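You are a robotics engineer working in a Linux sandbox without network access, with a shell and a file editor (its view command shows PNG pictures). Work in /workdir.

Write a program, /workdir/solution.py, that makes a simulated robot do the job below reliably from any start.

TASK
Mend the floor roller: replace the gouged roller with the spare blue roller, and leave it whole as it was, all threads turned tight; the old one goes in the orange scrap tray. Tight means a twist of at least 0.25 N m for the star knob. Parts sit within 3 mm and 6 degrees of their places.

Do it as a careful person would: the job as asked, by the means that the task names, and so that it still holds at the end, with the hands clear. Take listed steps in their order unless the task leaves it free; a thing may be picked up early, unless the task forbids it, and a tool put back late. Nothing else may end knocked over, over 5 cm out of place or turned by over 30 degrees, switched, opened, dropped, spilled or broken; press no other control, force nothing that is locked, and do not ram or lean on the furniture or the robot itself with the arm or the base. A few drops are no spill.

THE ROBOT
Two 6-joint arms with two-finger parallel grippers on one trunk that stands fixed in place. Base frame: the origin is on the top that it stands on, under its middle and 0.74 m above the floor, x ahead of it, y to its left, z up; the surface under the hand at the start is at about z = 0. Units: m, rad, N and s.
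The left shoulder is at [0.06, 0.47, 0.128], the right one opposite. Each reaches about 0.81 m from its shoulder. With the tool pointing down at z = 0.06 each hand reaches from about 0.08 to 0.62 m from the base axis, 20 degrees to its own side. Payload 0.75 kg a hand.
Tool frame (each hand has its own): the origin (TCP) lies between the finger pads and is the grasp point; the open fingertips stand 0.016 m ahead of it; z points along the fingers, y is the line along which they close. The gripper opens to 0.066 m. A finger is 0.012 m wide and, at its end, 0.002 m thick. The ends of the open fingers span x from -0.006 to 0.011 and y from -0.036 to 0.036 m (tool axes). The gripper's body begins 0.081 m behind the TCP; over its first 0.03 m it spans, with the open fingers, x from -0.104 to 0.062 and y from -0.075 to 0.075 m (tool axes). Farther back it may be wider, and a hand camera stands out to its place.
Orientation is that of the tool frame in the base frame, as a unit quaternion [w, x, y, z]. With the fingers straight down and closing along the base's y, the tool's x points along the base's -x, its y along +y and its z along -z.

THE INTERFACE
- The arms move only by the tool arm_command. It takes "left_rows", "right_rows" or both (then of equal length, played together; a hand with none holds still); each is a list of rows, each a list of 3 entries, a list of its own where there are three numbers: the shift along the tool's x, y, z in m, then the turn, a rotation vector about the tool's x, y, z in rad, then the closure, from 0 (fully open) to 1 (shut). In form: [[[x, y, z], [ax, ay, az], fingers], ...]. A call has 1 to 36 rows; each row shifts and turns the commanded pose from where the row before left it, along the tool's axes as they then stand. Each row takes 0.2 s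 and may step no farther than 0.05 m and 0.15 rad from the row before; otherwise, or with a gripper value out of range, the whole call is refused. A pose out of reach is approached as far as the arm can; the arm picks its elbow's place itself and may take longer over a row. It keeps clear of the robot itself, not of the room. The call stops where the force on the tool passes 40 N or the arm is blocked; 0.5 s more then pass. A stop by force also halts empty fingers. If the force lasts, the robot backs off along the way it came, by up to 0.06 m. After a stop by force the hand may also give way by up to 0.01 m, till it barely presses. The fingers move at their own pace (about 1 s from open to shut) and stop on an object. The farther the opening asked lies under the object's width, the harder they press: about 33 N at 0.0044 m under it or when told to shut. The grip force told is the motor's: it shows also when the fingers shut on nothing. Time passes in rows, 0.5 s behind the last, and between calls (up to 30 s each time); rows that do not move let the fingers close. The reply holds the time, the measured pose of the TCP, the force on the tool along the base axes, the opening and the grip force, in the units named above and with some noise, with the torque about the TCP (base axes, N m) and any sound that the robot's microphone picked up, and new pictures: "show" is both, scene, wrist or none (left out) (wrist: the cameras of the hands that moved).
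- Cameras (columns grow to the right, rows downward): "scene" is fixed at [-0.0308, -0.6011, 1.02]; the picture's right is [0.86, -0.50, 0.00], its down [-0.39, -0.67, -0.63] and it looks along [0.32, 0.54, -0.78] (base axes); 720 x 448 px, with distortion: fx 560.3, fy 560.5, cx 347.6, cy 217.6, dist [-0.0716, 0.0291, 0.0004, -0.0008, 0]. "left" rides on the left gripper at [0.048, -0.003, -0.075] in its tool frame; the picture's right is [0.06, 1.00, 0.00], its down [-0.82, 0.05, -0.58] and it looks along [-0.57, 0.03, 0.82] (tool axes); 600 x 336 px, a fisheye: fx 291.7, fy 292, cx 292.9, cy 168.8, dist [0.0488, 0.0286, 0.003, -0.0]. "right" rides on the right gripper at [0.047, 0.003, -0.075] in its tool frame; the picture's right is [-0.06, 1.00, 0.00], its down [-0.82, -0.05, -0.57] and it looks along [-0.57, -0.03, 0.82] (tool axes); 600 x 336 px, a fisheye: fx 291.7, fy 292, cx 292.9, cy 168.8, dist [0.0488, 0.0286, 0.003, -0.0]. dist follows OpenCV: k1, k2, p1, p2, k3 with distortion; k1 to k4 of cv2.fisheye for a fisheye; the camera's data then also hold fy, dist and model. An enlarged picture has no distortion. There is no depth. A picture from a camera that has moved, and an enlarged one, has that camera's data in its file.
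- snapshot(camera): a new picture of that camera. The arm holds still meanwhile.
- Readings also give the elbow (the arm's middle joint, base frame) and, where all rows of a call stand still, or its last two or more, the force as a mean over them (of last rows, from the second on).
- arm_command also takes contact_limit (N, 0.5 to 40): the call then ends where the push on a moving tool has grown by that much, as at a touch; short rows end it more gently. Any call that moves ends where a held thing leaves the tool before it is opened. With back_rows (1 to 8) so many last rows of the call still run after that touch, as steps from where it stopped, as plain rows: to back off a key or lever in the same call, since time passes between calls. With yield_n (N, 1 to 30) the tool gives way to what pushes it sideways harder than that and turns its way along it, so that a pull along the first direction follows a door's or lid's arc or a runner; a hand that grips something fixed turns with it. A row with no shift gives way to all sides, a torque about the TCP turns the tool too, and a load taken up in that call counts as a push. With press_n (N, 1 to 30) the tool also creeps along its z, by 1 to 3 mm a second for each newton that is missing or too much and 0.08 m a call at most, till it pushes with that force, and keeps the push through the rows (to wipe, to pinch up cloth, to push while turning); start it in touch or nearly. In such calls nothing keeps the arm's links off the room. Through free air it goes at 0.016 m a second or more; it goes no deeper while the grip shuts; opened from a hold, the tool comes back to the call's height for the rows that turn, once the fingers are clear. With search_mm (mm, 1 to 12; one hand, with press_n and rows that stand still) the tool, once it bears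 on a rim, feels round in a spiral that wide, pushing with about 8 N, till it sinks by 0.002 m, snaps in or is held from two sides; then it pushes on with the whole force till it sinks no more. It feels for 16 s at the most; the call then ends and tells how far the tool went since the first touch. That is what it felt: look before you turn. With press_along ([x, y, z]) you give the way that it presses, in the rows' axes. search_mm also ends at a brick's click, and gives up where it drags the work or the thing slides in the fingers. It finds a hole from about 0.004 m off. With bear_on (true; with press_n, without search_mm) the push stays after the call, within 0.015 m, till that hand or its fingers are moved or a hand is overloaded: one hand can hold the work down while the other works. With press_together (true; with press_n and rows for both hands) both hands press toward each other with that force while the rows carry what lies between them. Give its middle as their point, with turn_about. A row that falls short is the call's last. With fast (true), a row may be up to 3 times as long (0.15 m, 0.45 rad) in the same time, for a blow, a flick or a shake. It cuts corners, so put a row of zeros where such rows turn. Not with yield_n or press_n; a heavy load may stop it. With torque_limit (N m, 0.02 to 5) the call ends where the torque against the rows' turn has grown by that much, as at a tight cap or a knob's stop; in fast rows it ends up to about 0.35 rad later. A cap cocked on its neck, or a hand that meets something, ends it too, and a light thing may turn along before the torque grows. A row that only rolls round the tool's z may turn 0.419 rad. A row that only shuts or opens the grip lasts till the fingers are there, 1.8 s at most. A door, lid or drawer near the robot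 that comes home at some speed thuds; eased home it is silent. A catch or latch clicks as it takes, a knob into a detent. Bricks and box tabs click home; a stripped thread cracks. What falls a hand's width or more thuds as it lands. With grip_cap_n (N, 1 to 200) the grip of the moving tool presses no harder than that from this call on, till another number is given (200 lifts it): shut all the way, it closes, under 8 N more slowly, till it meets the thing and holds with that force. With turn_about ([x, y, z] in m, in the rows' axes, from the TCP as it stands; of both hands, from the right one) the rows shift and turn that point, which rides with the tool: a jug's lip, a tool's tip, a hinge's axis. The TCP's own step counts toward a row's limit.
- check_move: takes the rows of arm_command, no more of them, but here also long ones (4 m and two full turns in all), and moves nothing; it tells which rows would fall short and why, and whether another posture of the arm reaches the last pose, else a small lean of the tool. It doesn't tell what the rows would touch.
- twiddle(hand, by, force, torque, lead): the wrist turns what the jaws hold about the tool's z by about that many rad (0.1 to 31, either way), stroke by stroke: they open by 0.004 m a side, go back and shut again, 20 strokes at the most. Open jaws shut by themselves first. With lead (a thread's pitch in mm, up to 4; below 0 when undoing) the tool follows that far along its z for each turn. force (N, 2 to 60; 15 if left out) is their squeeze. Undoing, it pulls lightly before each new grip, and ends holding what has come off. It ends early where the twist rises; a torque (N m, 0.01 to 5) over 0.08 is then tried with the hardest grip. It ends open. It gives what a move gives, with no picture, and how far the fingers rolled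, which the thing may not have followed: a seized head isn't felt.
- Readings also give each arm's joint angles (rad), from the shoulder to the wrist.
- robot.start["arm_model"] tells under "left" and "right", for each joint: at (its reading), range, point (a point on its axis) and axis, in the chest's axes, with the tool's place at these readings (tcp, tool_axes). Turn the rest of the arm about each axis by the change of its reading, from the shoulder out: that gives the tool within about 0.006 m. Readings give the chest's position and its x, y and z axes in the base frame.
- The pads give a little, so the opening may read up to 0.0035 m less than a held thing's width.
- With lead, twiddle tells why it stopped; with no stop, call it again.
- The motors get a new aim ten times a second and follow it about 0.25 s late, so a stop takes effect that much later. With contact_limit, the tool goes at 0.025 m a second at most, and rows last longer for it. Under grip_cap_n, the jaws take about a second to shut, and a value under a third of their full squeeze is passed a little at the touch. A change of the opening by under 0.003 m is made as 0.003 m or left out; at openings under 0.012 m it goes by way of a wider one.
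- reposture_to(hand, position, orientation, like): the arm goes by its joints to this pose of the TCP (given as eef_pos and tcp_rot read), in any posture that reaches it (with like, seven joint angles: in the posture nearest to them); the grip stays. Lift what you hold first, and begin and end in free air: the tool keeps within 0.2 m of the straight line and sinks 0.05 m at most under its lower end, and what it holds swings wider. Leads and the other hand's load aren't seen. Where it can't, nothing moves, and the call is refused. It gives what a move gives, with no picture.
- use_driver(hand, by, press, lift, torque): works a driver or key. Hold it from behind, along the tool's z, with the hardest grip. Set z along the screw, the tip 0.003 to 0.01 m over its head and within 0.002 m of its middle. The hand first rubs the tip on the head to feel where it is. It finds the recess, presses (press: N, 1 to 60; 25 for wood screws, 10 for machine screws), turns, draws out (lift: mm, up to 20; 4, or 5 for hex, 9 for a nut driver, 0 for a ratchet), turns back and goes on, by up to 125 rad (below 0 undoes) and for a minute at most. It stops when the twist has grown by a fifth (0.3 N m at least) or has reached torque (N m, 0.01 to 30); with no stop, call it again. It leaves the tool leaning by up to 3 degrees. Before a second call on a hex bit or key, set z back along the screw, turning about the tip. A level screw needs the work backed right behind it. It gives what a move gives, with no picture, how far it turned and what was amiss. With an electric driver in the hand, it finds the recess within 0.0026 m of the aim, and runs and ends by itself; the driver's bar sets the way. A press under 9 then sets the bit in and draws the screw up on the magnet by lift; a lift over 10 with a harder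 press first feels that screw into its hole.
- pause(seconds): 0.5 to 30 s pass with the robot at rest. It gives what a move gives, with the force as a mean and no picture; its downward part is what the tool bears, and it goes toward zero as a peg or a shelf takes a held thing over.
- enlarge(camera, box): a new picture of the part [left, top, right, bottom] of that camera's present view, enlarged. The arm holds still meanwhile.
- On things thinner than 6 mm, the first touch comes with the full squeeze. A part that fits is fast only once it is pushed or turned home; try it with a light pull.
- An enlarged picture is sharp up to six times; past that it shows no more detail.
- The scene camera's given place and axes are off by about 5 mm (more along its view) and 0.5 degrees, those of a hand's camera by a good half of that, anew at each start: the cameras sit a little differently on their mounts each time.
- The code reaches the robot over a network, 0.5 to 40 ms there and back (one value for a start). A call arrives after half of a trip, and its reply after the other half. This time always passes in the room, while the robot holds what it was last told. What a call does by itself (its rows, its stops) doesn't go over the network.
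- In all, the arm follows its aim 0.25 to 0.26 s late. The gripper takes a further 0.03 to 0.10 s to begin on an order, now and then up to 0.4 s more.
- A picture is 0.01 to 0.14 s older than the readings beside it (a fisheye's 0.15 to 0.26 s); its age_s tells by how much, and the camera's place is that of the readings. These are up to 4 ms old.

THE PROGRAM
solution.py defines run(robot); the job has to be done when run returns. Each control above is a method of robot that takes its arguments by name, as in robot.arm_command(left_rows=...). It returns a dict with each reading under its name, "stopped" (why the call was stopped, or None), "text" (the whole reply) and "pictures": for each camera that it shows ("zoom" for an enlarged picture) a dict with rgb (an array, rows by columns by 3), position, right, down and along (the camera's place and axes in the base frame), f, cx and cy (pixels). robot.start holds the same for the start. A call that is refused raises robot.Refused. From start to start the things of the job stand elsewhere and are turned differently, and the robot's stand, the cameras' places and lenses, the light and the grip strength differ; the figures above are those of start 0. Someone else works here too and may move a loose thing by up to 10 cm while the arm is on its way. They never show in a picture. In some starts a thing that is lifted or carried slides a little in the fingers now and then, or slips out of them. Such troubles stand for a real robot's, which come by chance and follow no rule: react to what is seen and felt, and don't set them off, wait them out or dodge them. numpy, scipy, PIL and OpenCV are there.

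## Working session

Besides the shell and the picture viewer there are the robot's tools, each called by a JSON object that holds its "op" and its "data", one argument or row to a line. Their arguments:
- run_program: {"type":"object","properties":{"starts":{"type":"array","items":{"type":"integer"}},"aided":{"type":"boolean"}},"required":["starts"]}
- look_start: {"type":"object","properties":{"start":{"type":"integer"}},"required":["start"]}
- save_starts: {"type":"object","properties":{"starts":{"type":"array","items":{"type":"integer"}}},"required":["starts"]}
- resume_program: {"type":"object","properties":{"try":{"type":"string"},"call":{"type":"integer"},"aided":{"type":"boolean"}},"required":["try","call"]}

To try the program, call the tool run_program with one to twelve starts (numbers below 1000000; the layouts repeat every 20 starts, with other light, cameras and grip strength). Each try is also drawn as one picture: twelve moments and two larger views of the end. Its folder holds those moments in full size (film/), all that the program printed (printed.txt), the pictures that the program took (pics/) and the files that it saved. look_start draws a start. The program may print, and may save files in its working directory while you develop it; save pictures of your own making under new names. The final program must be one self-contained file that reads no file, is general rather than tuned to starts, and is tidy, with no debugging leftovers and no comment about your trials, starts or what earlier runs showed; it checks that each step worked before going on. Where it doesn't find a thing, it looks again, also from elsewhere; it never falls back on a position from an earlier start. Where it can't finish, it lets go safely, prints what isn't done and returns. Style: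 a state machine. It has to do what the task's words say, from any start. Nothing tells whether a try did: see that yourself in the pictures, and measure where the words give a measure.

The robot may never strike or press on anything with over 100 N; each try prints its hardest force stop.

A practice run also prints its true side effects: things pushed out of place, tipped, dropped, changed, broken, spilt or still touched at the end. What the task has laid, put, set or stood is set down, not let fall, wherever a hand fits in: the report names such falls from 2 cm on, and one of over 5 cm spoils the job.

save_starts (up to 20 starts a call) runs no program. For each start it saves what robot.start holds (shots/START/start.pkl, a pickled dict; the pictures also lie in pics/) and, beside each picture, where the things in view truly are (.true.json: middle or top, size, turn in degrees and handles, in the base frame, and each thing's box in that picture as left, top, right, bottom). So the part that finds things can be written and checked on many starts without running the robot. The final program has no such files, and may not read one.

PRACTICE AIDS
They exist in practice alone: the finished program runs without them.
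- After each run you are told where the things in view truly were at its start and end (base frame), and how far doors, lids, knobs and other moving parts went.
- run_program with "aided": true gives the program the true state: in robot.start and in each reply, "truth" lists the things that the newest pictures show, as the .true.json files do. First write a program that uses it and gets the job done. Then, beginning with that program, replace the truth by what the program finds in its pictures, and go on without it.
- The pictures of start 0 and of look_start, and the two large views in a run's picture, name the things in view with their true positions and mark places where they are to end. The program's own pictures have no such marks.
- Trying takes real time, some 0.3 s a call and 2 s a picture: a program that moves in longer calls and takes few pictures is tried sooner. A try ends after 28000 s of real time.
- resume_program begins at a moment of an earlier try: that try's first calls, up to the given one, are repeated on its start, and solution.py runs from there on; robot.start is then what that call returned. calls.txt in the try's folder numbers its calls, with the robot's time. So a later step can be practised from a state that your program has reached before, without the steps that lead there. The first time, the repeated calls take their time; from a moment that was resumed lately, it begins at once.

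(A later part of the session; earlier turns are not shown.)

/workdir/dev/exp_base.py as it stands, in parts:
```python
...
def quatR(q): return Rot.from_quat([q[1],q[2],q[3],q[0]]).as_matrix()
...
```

{"op": "run_program", "data": {
  "starts": [4,11,6],
  "aided": true
}}

```text
start 4: the program ran to its end; ended at 75 s after 62 calls; force stops 0; side effects: none; picture: runs/005_start4/film.png
truly, at the start (base frame, m): blue roller middle [0.3, 0.0, 0.049], turned -90.0 degrees; nylon spacer middle [0.3, 0.0, 0.082], turned -90.0 degrees; spare blue roller middle [0.199, -0.067, 0.029], turned -21.0 degrees; nylon spacer middle [0.3, 0.0, 0.148], turned -90.0 degrees; blue roller middle [0.3, 0.0, 0.181], turned -90.0 degrees; side plate bar middle [0.321, 0.0, 0.215], turned -90.0 degrees; star knob middle [0.3, 0.0, 0.233], turned -90.0 degrees; gouged roller middle [0.3, 0.0, 0.115], turned -90.0 degrees; scrap top [0.253, -0.28, 0.004], turned 46.0 degrees; roller leaflet middle [0.528, 0.359, 0.133], turned -106.0 degrees; hand roller frame middle [0.45, 0.0, 0.121], turned -90.0 degrees; orange scrap tray middle [0.253, -0.28, 0.015], turned 46.0 degrees
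truly, at the end (base frame, m): blue roller middle [0.3, 0.0, 0.049], turned -90.0 degrees; spare blue roller middle [0.199, -0.067, 0.029], turned -21.0 degrees; nylon spacer middle [0.3, 0.0, 0.148], turned -90.0 degrees; blue roller middle [0.3, 0.0, 0.181], turned -90.0 degrees; side plate bar middle [0.321, 0.0, 0.215], turned -90.0 degrees; star knob middle [0.3, 0.0, 0.233], turned -90.0 degrees; gouged roller middle [0.3, 0.0, 0.115], turned -90.0 degrees; scrap top [0.253, -0.28, 0.004], turned 46.0 degrees; orange scrap tray middle [0.253, -0.28, 0.015], turned 46.0 degrees; roller leaflet middle [0.528, 0.359, 0.133], turned -106.0 degrees; hand roller frame middle [0.45, 0.0, 0.121], turned -90.0 degrees
162 -2.658] F [ -5.1 -10.5  -5.8] M [-0.3, 0.05, -0.11] open 0.0659 0.0 None
cal right t 53.1 cmd [ 0.28 -0.06  0.3 ] err mm [-0.3  2.4 -5.3] deg [-1.   0.3  0.1] q [ 1.1   -0.175  0.     1.819 -0.084  0.557 -3.044] F [5.6 9.8 4. ] M [-0.36, 0.07, -0.02] open 0.0659 0.1 None
cal right t 56.3 cmd [ 0.3  -0.06  0.28] err mm [-2.  -0.2  0.2] deg [-0.2 -0.1  0.7] q [ 1.319  0.307  0.     1.14  -0.698  1.609 -1.721] F [ -3.5 -12.7  -5.9] M [0.2, -0.22, 0.23] open 0.0659 0.0 None
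cal right t 58.2 cmd [ 0.28 -0.1   0.27] err mm [-0.4  2.6 -5. ] deg [-0.6  0.   0. ] q [ 1.185  0.047  0.     1.452 -0.33   1.36  -2.286] F [ 4.9 13.   5.6] M [-0.29, 0.02, -0.13] open 0.0659 0.0 None
cal right t 60.6 cmd [ 0.32 -0.11  0.22] err mm [ 0.9  2.1 -3.1] deg [-0.1  0.1 -0.1] q [ 1.11  -0.178  0.     2.206 -1.532  0.375 -1.429] F [2.5 8.5 0.5] M [-0.01, -0.06, -0.34] open 0.0659 0.1 None
cal right t 62.2 cmd [ 0.28 -0.1   0.16] err mm [2.1 0.4 3.5] deg [ 0.6 -0.4  0. ] q [ 1.342 -0.035  0.     2.265 -1.656  0.728 -1.037] F [2.1 0.6 3.7] M [0.0, 0.28, 0.18] open 0.0659 0.1 None
cal right t 63.5 cmd [ 0.26 -0.1   0.12] err mm [ 1.3 -2.  -0.7] deg [-0.3 -0.2  0.2] q [ 1.447  0.101  0.     2.208 -1.438  0.892 -1.016] F [ 0.2 -8.   0.5] M [0.05, 0.08, 0.28] open 0.0659 0.1 None
cal right t 65.3 cmd [ 0.28 -0.12  0.2 ] err mm [-0.9  0.2 -8.7] deg [-0.9  0.1  0.3] q [ 1.386  0.058  0.     1.869 -0.935  1.213 -1.421] F [ 1.2  1.4 -6. ] M [0.19, -0.06, 0.29] open 0.0659 0.0 None
up right t 66.6 cmd [ 0.28 -0.17  0.3 ] err mm [-0.1 -0.8 -7.3] deg [-1.1  0.1 -0.3] q [ 1.241 -0.297  0.     1.861 -0.661  1.134 -2.103] F [-0.3  0.7 -3.3] M [-0.27, -0.02, -0.21] open 0.0659 0.0 None
fing right t 68.5 cmd [ 0.28 -0.17  0.3 ] err mm [-0.6  0.  -6.9] deg [-0.9  0.2 -0.1] q [ 1.241 -0.298  0.     1.859 -0.656  1.131 -2.107] F [-0.6  2.8 -2.8] M [-0.24, -0.01, -0.17] open 0.0659 0.0 None
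fing right t 70.9 cmd [ 0.28 -0.17  0.3 ] err mm [-0.8 -0.3 -5.7] deg [-0.7  0.1 -0.1] q [ 1.241 -0.302  0.     1.859 -0.656  1.131 -2.107] F [ 1.4  3.2 -1.9] M [-0.11, 0.03, -0.08] open 0.033 0.1 None
fing right t 73.2 cmd [ 0.28 -0.17  0.3 ] err mm [-0.7  0.2 -3.7] deg [-0.6  0.1  0.1] q [ 1.239 -0.302  0.     1.854 -0.653  1.133 -2.114] F [-0.5 -2.8 -5.8] M [0.21, -0.17, 0.19] open 0.0 25.8 None
up right t 75.1 cmd [ 0.25 -0.33  0.34] err mm [-0.4  0.2 -5. ] deg [ 0.1 -0.   0.2] q [ 0.834 -0.663  0.     1.869 -0.236  1.464 -2.69 ] F [-0.1  1.2 -4.9] M [0.16, -0.25, 0.0] open 0.0659 0.0 None
87.34267139434814

start 11: the program ran to its end; ended at 77 s after 62 calls; force stops 0; side effects: none; picture: runs/005_start11/film.png
truly, at the start (base frame, m): blue roller middle [0.25, 0.0, 0.049], turned -90.0 degrees; nylon spacer middle [0.25, 0.0, 0.082], turned -90.0 degrees; spare blue roller middle [0.329, 0.091, 0.029], turned 100.0 degrees; blue roller middle [0.25, 0.0, 0.181], turned -90.0 degrees; side plate bar middle [0.271, 0.0, 0.215], turned -90.0 degrees; star knob middle [0.25, 0.0, 0.233], turned -90.0 degrees; gouged roller middle [0.25, 0.0, 0.115], turned -90.0 degrees; scrap top [0.318, -0.135, 0.004], turned -89.0 degrees; roller leaflet middle [0.448, 0.366, 0.133], turned -72.0 degrees; hand roller frame middle [0.4, 0.0, 0.121], turned -90.0 degrees; orange scrap tray middle [0.318, -0.135, 0.015], turned -89.0 degrees
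truly, at the end (base frame, m): blue roller middle [0.25, 0.0, 0.049], turned -90.0 degrees; spare blue roller middle [0.329, 0.091, 0.029], turned 100.0 degrees; nylon spacer middle [0.25, 0.0, 0.148], turned -90.0 degrees; blue roller middle [0.25, 0.0, 0.181], turned -90.0 degrees; side plate bar middle [0.271, 0.0, 0.215], turned -90.0 degrees; star knob middle [0.25, 0.0, 0.233], turned -90.0 degrees; gouged roller middle [0.25, 0.0, 0.115], turned -90.0 degrees; scrap top [0.318, -0.135, 0.004], turned -89.0 degrees; roller leaflet middle [0.448, 0.366, 0.133], turned -72.0 degrees; orange scrap tray middle [0.318, -0.135, 0.015], turned -89.0 degrees; hand roller frame middle [0.4, 0.0, 0.121], turned -90.0 degrees
187 -2.52 ] F [ -3.3 -10.6  -5.4] M [-0.24, -0.05, -0.09] open 0.066 0.1 None
cal right t 54.4 cmd [ 0.23 -0.06  0.3 ] err mm [-1.3  1.8 -4.5] deg [-1.  -0.2 -0.2] q [ 1.264 -0.241  0.     1.885 -0.337  0.588 -2.738] F [ 2.1 10.9  4.2] M [-0.31, 0.05, -0.11] open 0.066 0.0 None
cal right t 57.6 cmd [ 0.25 -0.06  0.28] err mm [-2.1 -1.1 -0.6] deg [-0.2 -0.1  0.5] q [ 1.431  0.265  0.     1.206 -0.707  1.665 -1.62 ] F [ -1.7 -13.   -6. ] M [0.18, -0.14, 0.21] open 0.066 0.0 None
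cal right t 59.6 cmd [ 0.23 -0.1   0.27] err mm [-0.2  2.1 -5. ] deg [-0.7 -0.3 -0.1] q [ 1.318 -0.007  0.     1.518 -0.372  1.395 -2.152] F [ 2.4 12.1  5.6] M [-0.27, -0.01, -0.14] open 0.066 0.1 None
cal right t 62.0 cmd [ 0.27 -0.11  0.22] err mm [ 0.5  2.  -2.1] deg [-0.3 -0.4  0.1] q [ 1.288 -0.241  0.     2.265 -1.477  0.534 -1.414] F [ 0.7 11.1 -0.1] M [-0.06, -0.05, -0.28] open 0.066 0.0 None
cal right t 63.5 cmd [ 0.23 -0.1   0.16] err mm [ 1.2 -0.5  3.1] deg [ 0.4 -0.2  0.2] q [ 1.52  -0.058  0.     2.292 -1.543  0.866 -1.044] F [ 1.2 -1.5  2.7] M [-0.01, 0.2, 0.24] open 0.066 0.1 None
cal right t 64.9 cmd [ 0.21 -0.1   0.12] err mm [ 1.5 -3.1  0.5] deg [-0.2 -0.6  0.3] q [ 1.609  0.089  0.     2.222 -1.354  1.014 -0.984] F [ 0.7 -8.9  0.9] M [0.03, 0.1, 0.31] open 0.066 0.2 None
cal right t 66.7 cmd [ 0.23 -0.12  0.2 ] err mm [-0.5 -0.2 -7.4] deg [-1.2 -0.4  0.3] q [ 1.525  0.04   0.     1.89  -0.92   1.321 -1.335] F [ 1.2  0.  -6.2] M [0.2, -0.01, 0.26] open 0.066 0.2 None
up right t 68.1 cmd [ 0.23 -0.17  0.3 ] err mm [-0.4 -0.6 -7.5] deg [-0.9 -0.5 -0.1] q [ 1.431 -0.34   0.     1.902 -0.731  1.251 -1.944] F [-0.2  1.2 -5.2] M [-0.09, -0.07, -0.1] open 0.066 0.1 None
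fing right t 70.0 cmd [ 0.23 -0.17  0.3 ] err mm [-0.9  0.2 -6. ] deg [-0.8 -0.4  0.1] q [ 1.431 -0.34   0.     1.897 -0.726  1.251 -1.95 ] F [-0.5  0.7 -4.3] M [0.1, -0.14, 0.09] open 0.066 0.3 None
fing right t 72.4 cmd [ 0.23 -0.17  0.3 ] err mm [-0.7 -0.2 -5.7] deg [-0.8 -0.4  0.1] q [ 1.431 -0.34   0.     1.897 -0.726  1.251 -1.951] F [ 1.2  0.2 -4.2] M [0.2, -0.13, 0.17] open 0.0328 0.1 None
fing right t 74.8 cmd [ 0.23 -0.17  0.3 ] err mm [-0.8  0.1 -4.8] deg [-0.7 -0.5  0.1] q [ 1.431 -0.342  0.     1.895 -0.726  1.251 -1.953] F [-0.6  1.2 -5. ] M [0.21, -0.12, 0.16] open 0.0 26.4 None
up right t 76.6 cmd [ 0.25 -0.33  0.34] err mm [-0.3 -0.1 -5.3] deg [-0.2 -0.2  0.1] q [ 0.84  -0.663  0.     1.873 -0.243  1.464 -2.686] F [ 0.6  0.8 -6.9] M [0.12, -0.24, 0.03] open 0.066 0.1 None
88.17253613471985

start 6: the program ran to its end; ended at 75 s after 62 calls; force stops 0; side effects: none; picture: runs/005_start6/film.png
truly, at the start (base frame, m): blue roller middle [0.25, 0.05, 0.049], turned -90.0 degrees; nylon spacer middle [0.25, 0.05, 0.082], turned -90.0 degrees; spare blue roller middle [0.185, -0.089, 0.029], turned -45.0 degrees; nylon spacer middle [0.25, 0.05, 0.148], turned -90.0 degrees; blue roller middle [0.25, 0.05, 0.181], turned -90.0 degrees; side plate bar middle [0.271, 0.05, 0.215], turned -90.0 degrees; star knob middle [0.25, 0.05, 0.233], turned -90.0 degrees; gouged roller middle [0.25, 0.05, 0.115], turned -90.0 degrees; scrap top [0.35, -0.22, 0.004], turned -90.0 degrees; roller leaflet middle [0.462, 0.381, 0.133], turned -95.0 degrees; hand roller frame middle [0.4, 0.05, 0.121], turned -90.0 degrees; orange scrap tray middle [0.35, -0.22, 0.015], turned -90.0 degrees
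truly, at the end (base frame, m): blue roller middle [0.25, 0.05, 0.049], turned -90.0 degrees; nylon spacer middle [0.25, 0.05, 0.082], turned -90.0 degrees; spare blue roller middle [0.185, -0.089, 0.029], turned -45.0 degrees; nylon spacer middle [0.25, 0.05, 0.148], turned -90.0 degrees; blue roller middle [0.25, 0.05, 0.181], turned -90.0 degrees; side plate bar middle [0.271, 0.05, 0.215], turned -90.0 degrees; star knob middle [0.25, 0.05, 0.233], turned -90.0 degrees; gouged roller middle [0.25, 0.05, 0.115], turned -90.0 degrees; scrap top [0.35, -0.22, 0.004], turned -90.0 degrees; roller leaflet middle [0.462, 0.381, 0.133], turned -95.0 degrees; orange scrap tray middle [0.35, -0.22, 0.015], turned -90.0 degrees; hand roller frame middle [0.4, 0.05, 0.121], turned -90.0 degrees
2.515] F [ -3.1 -10.5  -5.6] M [-0.33, 0.0, -0.18] open 0.066 0.2 None
cal right t 53.0 cmd [ 0.23 -0.01  0.3 ] err mm [-1.   1.5 -6.2] deg [-1.1  0.5 -0.5] q [ 1.307 -0.082  0.     1.719 -0.38   0.618 -2.669] F [ 3.1 11.3  3.5] M [-0.28, 0.15, -0.11] open 0.066 0.1 None
cal right t 56.2 cmd [ 0.25 -0.01  0.28] err mm [-2.2 -0.1 -0.2] deg [-0.4 -0.4  0.5] q [ 1.447  0.489  0.     0.857 -0.723  1.773 -1.691] F [ -1.3 -16.5  -6.8] M [0.22, -0.17, 0.17] open 0.066 0.1 None
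cal right t 58.1 cmd [ 0.23 -0.05  0.27] err mm [-0.9  2.3 -6.4] deg [-0.7 -0.1 -0.1] q [ 1.349  0.164  0.     1.306 -0.37   1.447 -2.14 ] F [ 2.4 11.9  5. ] M [-0.28, -0.01, -0.14] open 0.066 0.1 None
cal right t 60.5 cmd [ 0.27 -0.06  0.22] err mm [ 0.4  0.9 -3.4] deg [-0.4  0.1 -0.3] q [ 1.335 -0.084  0.     2.105 -1.442  0.579 -1.421] F [ 0.9 11.6 -0.4] M [-0.07, -0.01, -0.35] open 0.066 0.2 None
cal right t 62.0 cmd [ 0.23 -0.05  0.16] err mm [ 0.8 -2.6 -0.1] deg [-0.4 -0.2 -0. ] q [ 1.529  0.087  0.     2.115 -1.499  0.876 -1.101] F [ 0.7 -8.5  1. ] M [0.03, 0.25, 0.24] open 0.066 0.1 None
cal right t 63.4 cmd [ 0.21 -0.05  0.12] err mm [ 1.  -3.2  0.7] deg [-0.1 -0.3  0.3] q [ 1.604  0.22   0.     2.026 -1.314  1.021 -1.058] F [ 1.1 -8.7  1.2] M [0.04, 0.11, 0.31] open 0.066 0.2 None
cal right t 65.2 cmd [ 0.23 -0.07  0.2 ] err mm [-1.2  0.9 -6.7] deg [-1.  -0.1  0.2] q [ 1.532  0.195  0.     1.677 -0.901  1.358 -1.375] F [ 0.7  0.2 -4.7] M [0.22, -0.06, 0.29] open 0.066 0.0 None
up right t 66.5 cmd [ 0.23 -0.12  0.3 ] err mm [-0.9  1.4 -6.4] deg [-1.1 -0.3 -0.5] q [ 1.456 -0.168  0.     1.735 -0.733  1.269 -1.922] F [-1.   1.8 -4.5] M [-0.25, -0.07, -0.19] open 0.066 0.0 None
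fing right t 68.5 cmd [ 0.23 -0.12  0.3 ] err mm [-0.9  1.4 -5.2] deg [-0.7 -0.1 -0.3] q [ 1.454 -0.171  0.     1.733 -0.731  1.267 -1.922] F [-0.2  4.6 -1.1] M [-0.25, -0.09, -0.24] open 0.066 0.1 None
fing right t 70.8 cmd [ 0.23 -0.12  0.3 ] err mm [-0.5  1.8 -3.9] deg [-0.7 -0.1  0. ] q [ 1.452 -0.173  0.     1.733 -0.728  1.26  -1.93 ] F [0.3 6.4 1. ] M [-0.24, -0.06, -0.21] open 0.0329 0.0 None
fing right t 73.2 cmd [ 0.23 -0.12  0.3 ] err mm [-0.7  1.5 -3.6] deg [-0.5 -0.1  0.1] q [ 1.452 -0.175  0.     1.733 -0.728  1.26  -1.93 ] F [-0.1  6.1  0.8] M [-0.17, -0.03, -0.15] open 0.0 26.3 None
up right t 75.4 cmd [ 0.25 -0.33  0.34] err mm [-0.5  1.2 -3.2] deg [-0.1  0.1 -0. ] q [ 0.841 -0.656  0.     1.859 -0.239  1.473 -2.684] F [-0.3  0.1 -5.3] M [0.2, -0.26, 0.04] open 0.066 0.0 None
88.30538129806519
```

```bash
cd /workdir; cat > dev/mont.py <<'E'
import cv2,numpy as np,sys,glob
def mont(ims,cols=4,w=360,h=270,out='/workdir/pics/z.png'):
    def pad(i):
        o=np.zeros((h,w,3),np.uint8);s=min(w/i.shape[1],h/i.shape[0]);i=cv2.resize(i,(int(i.shape[1]*s),int(i.shape[0]*s)),interpolation=cv2.INTER_AREA if s<1 else cv2.INTER_CUBIC);o[:i.shape[0],:i.shape[1]]=i;return o
    a=[pad(i) for i in ims]
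    while len(a)%cols: a.append(np.zeros((h,w,3),np.uint8))
    cv2.imwrite(out,np.vstack([np.hstack(a[i:i+cols]) for i in range(0,len(a),cols)]))
if __name__=='__main__':
    cols,w,h=map(int,sys.argv[1:4])
    mont([cv2.imread(f) for f in sys.argv[4:]],cols,w,h)
E
python3 dev/mont.py 6 250 220 runs/005_start4/pics/*zoom.png
```

```text
(no output)
```

View /workdir/pics/z.png

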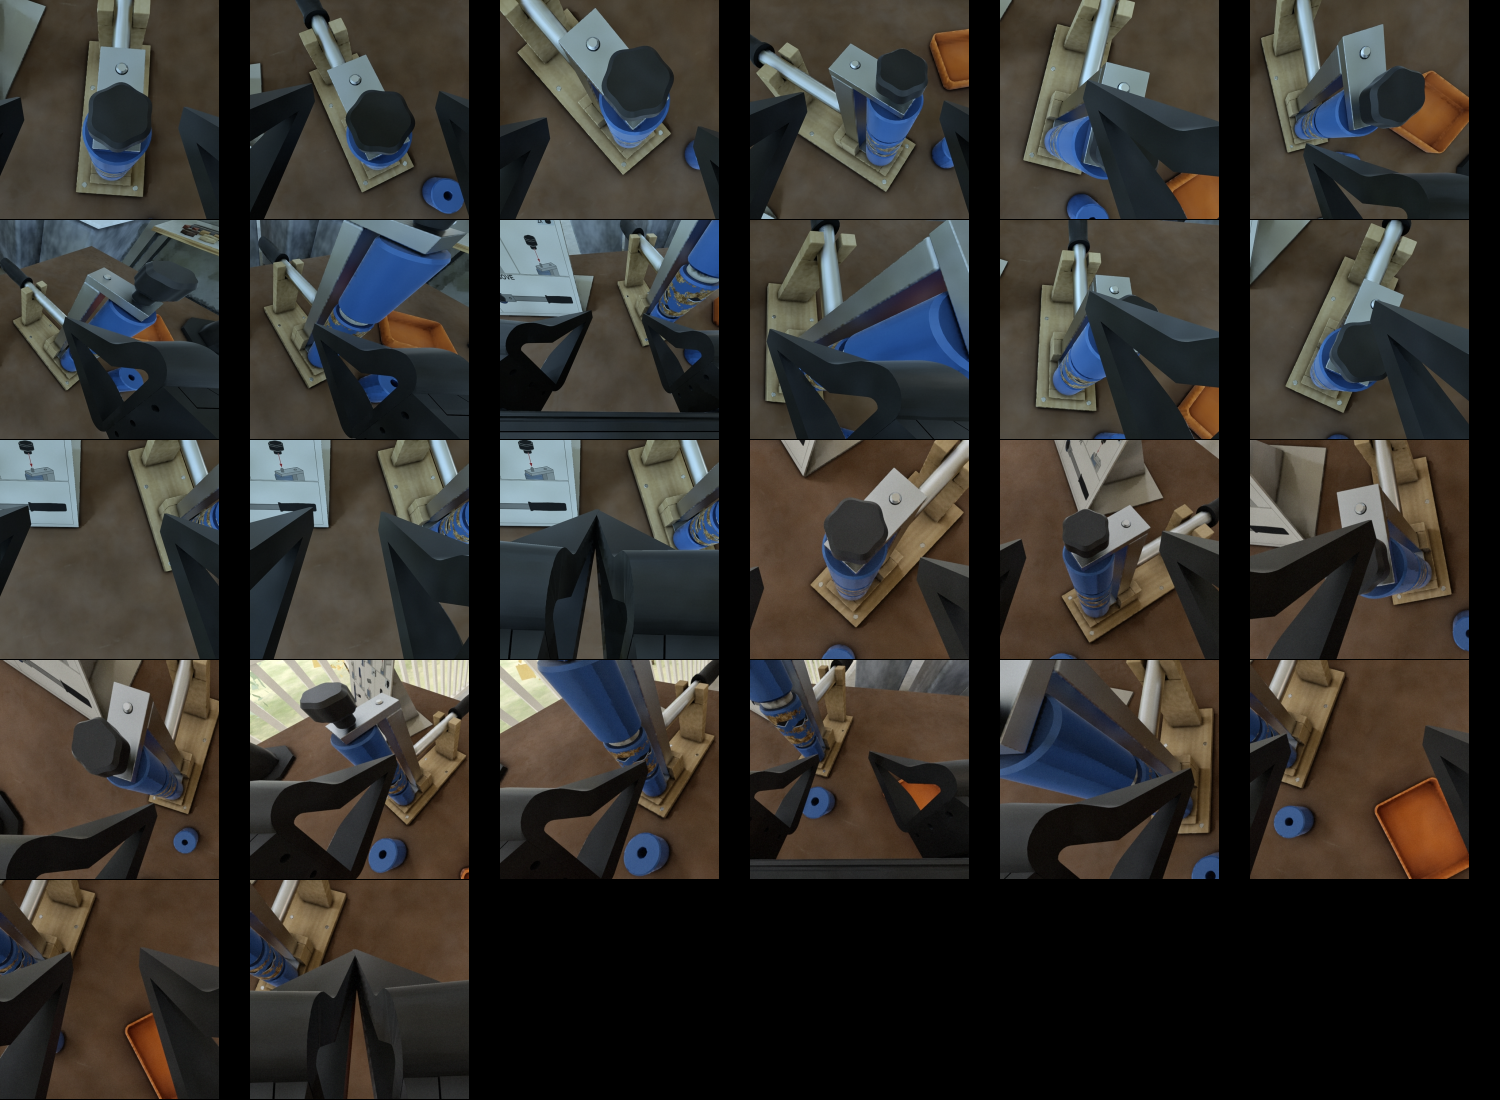

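```bash
cd /workdir; python3 - <<'E'
import pickle,cv2,numpy as np,sys
sys.path.insert(0,'dev')
from mont import mont
L=pickle.load(open('runs/005_start6/log.pkl','rb'))
F=[e for e in L if e['tag']=='fing' and e['arm']=='right']
ims=[]
def grid(im,st=50):
    im=np.ascontiguousarray((255*(im[:,:,::-1]/255.)**0.55).astype(np.uint8))
    for x in range(0,im.shape[1],st):
        for y in range(0,im.shape[0],st): cv2.circle(im,(x,y),1,(0,255,255),-1)
    return im
for e in F[1:]:
    ims.append(grid(e['zoom']['rgb']));print({k:v for k,v in e['zoom'].items() if k in('f','cx','cy')})
a=np.hstack(ims);b=np.hstack([grid(F[0]['r']['pictures']['right']['rgb']),grid(F[2]['r']['pictures']['right']['rgb'])])
cv2.imwrite('pics/z.png',np.vstack([a,b]))
for s in range(0,20,3):
    st=pickle.load(open(f'shots/{s}/start.pkl','rb'))
    from exp_base import quatR
    for n in('left','right'):
        p=st['pictures'][n];R=quatR(st[n+'_tcp_rot'])
        print(s,n,(R.T@(p['position']-st[n+'_eef_pos'])).round(4),(R.T@p['right']).round(3),(R.T@p['along']).round(3),p['f'],p['cx'],p['cy'],p['dist'][:2],p['rgb'].shape,st['pictures']['scene']['f'])
E
```

```text
{'f': 560.8, 'cx': 282.4, 'cy': 320.0}
{'f': 560.8, 'cx': 282.4, 'cy': 320.0}
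0 left [ 0.047  -0.0042 -0.0762] [0.06  0.998 0.001] [-0.574  0.034  0.818] 291.7 292.9 168.8 [0.0488 0.0286] (336, 600, 3) 560.3
0 right [ 0.0481  0.0023 -0.0753] [-0.06   0.998 -0.   ] [-0.573 -0.034  0.819] 291.7 292.9 168.8 [0.0488 0.0286] (336, 600, 3) 560.3
3 left [ 0.0466 -0.0033 -0.0767] [ 0.06   0.998 -0.001] [-0.573  0.035  0.818] 291.7 292.9 168.8 [0.0488 0.0286] (336, 600, 3) 577.3
3 right [ 0.0481  0.0023 -0.075 ] [-0.06   0.998 -0.001] [-0.574 -0.034  0.818] 291.7 292.9 168.8 [0.0488 0.0286] (336, 600, 3) 577.3
6 left [ 0.0471 -0.0034 -0.0761] [0.059 0.998 0.001] [-0.574  0.033  0.818] 291.7 292.9 168.8 [0.0488 0.0286] (336, 600, 3) 577.3
6 right [ 0.048   0.0024 -0.0753] [-0.061  0.998  0.001] [-0.573 -0.035  0.818] 291.7 292.9 168.8 [0.0488 0.0286] (336, 600, 3) 577.3
9 left [ 0.0484 -0.0022 -0.0761] [ 0.06   0.998 -0.001] [-0.575  0.035  0.818] 291.7 292.9 168.8 [0.0488 0.0286] (336, 600, 3) 577.3
9 right [ 0.0474  0.0036 -0.0752] [-0.06   0.998 -0.001] [-0.575 -0.034  0.818] 291.7 292.9 168.8 [0.0488 0.0286] (336, 600, 3) 577.3
12 left [ 0.0472 -0.0019 -0.0763] [ 0.061  0.998 -0.   ] [-0.573  0.035  0.819] 291.7 292.9 168.8 [0.0488 0.0286] (336, 600, 3) 577.3
12 right [ 0.0468  0.0029 -0.0754] [-0.058  0.998 -0.001] [-0.573 -0.033  0.819] 291.7 292.9 168.8 [0.0488 0.0286] (336, 600, 3) 577.3
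15 left [ 0.0467 -0.0018 -0.0764] [0.059 0.998 0.001] [-0.574  0.033  0.818] 291.7 292.9 168.8 [0.0488 0.0286] (336, 600, 3) 577.3
15 right [ 0.0468  0.0027 -0.0751] [-0.061  0.998  0.   ] [-0.574 -0.035  0.818] 291.7 292.9 168.8 [0.0488 0.0286] (336, 600, 3) 577.3
18 left [ 0.0482 -0.0032 -0.0764] [0.06  0.998 0.001] [-0.575  0.034  0.818] 291.7 292.9 168.8 [0.0488 0.0286] (336, 600, 3) 577.3
18 right [ 0.0482  0.003  -0.0753] [-0.06   0.998 -0.   ] [-0.574 -0.034  0.818] 291.7 292.9 168.8 [0.0488 0.0286] (336, 600, 3) 577.3
```

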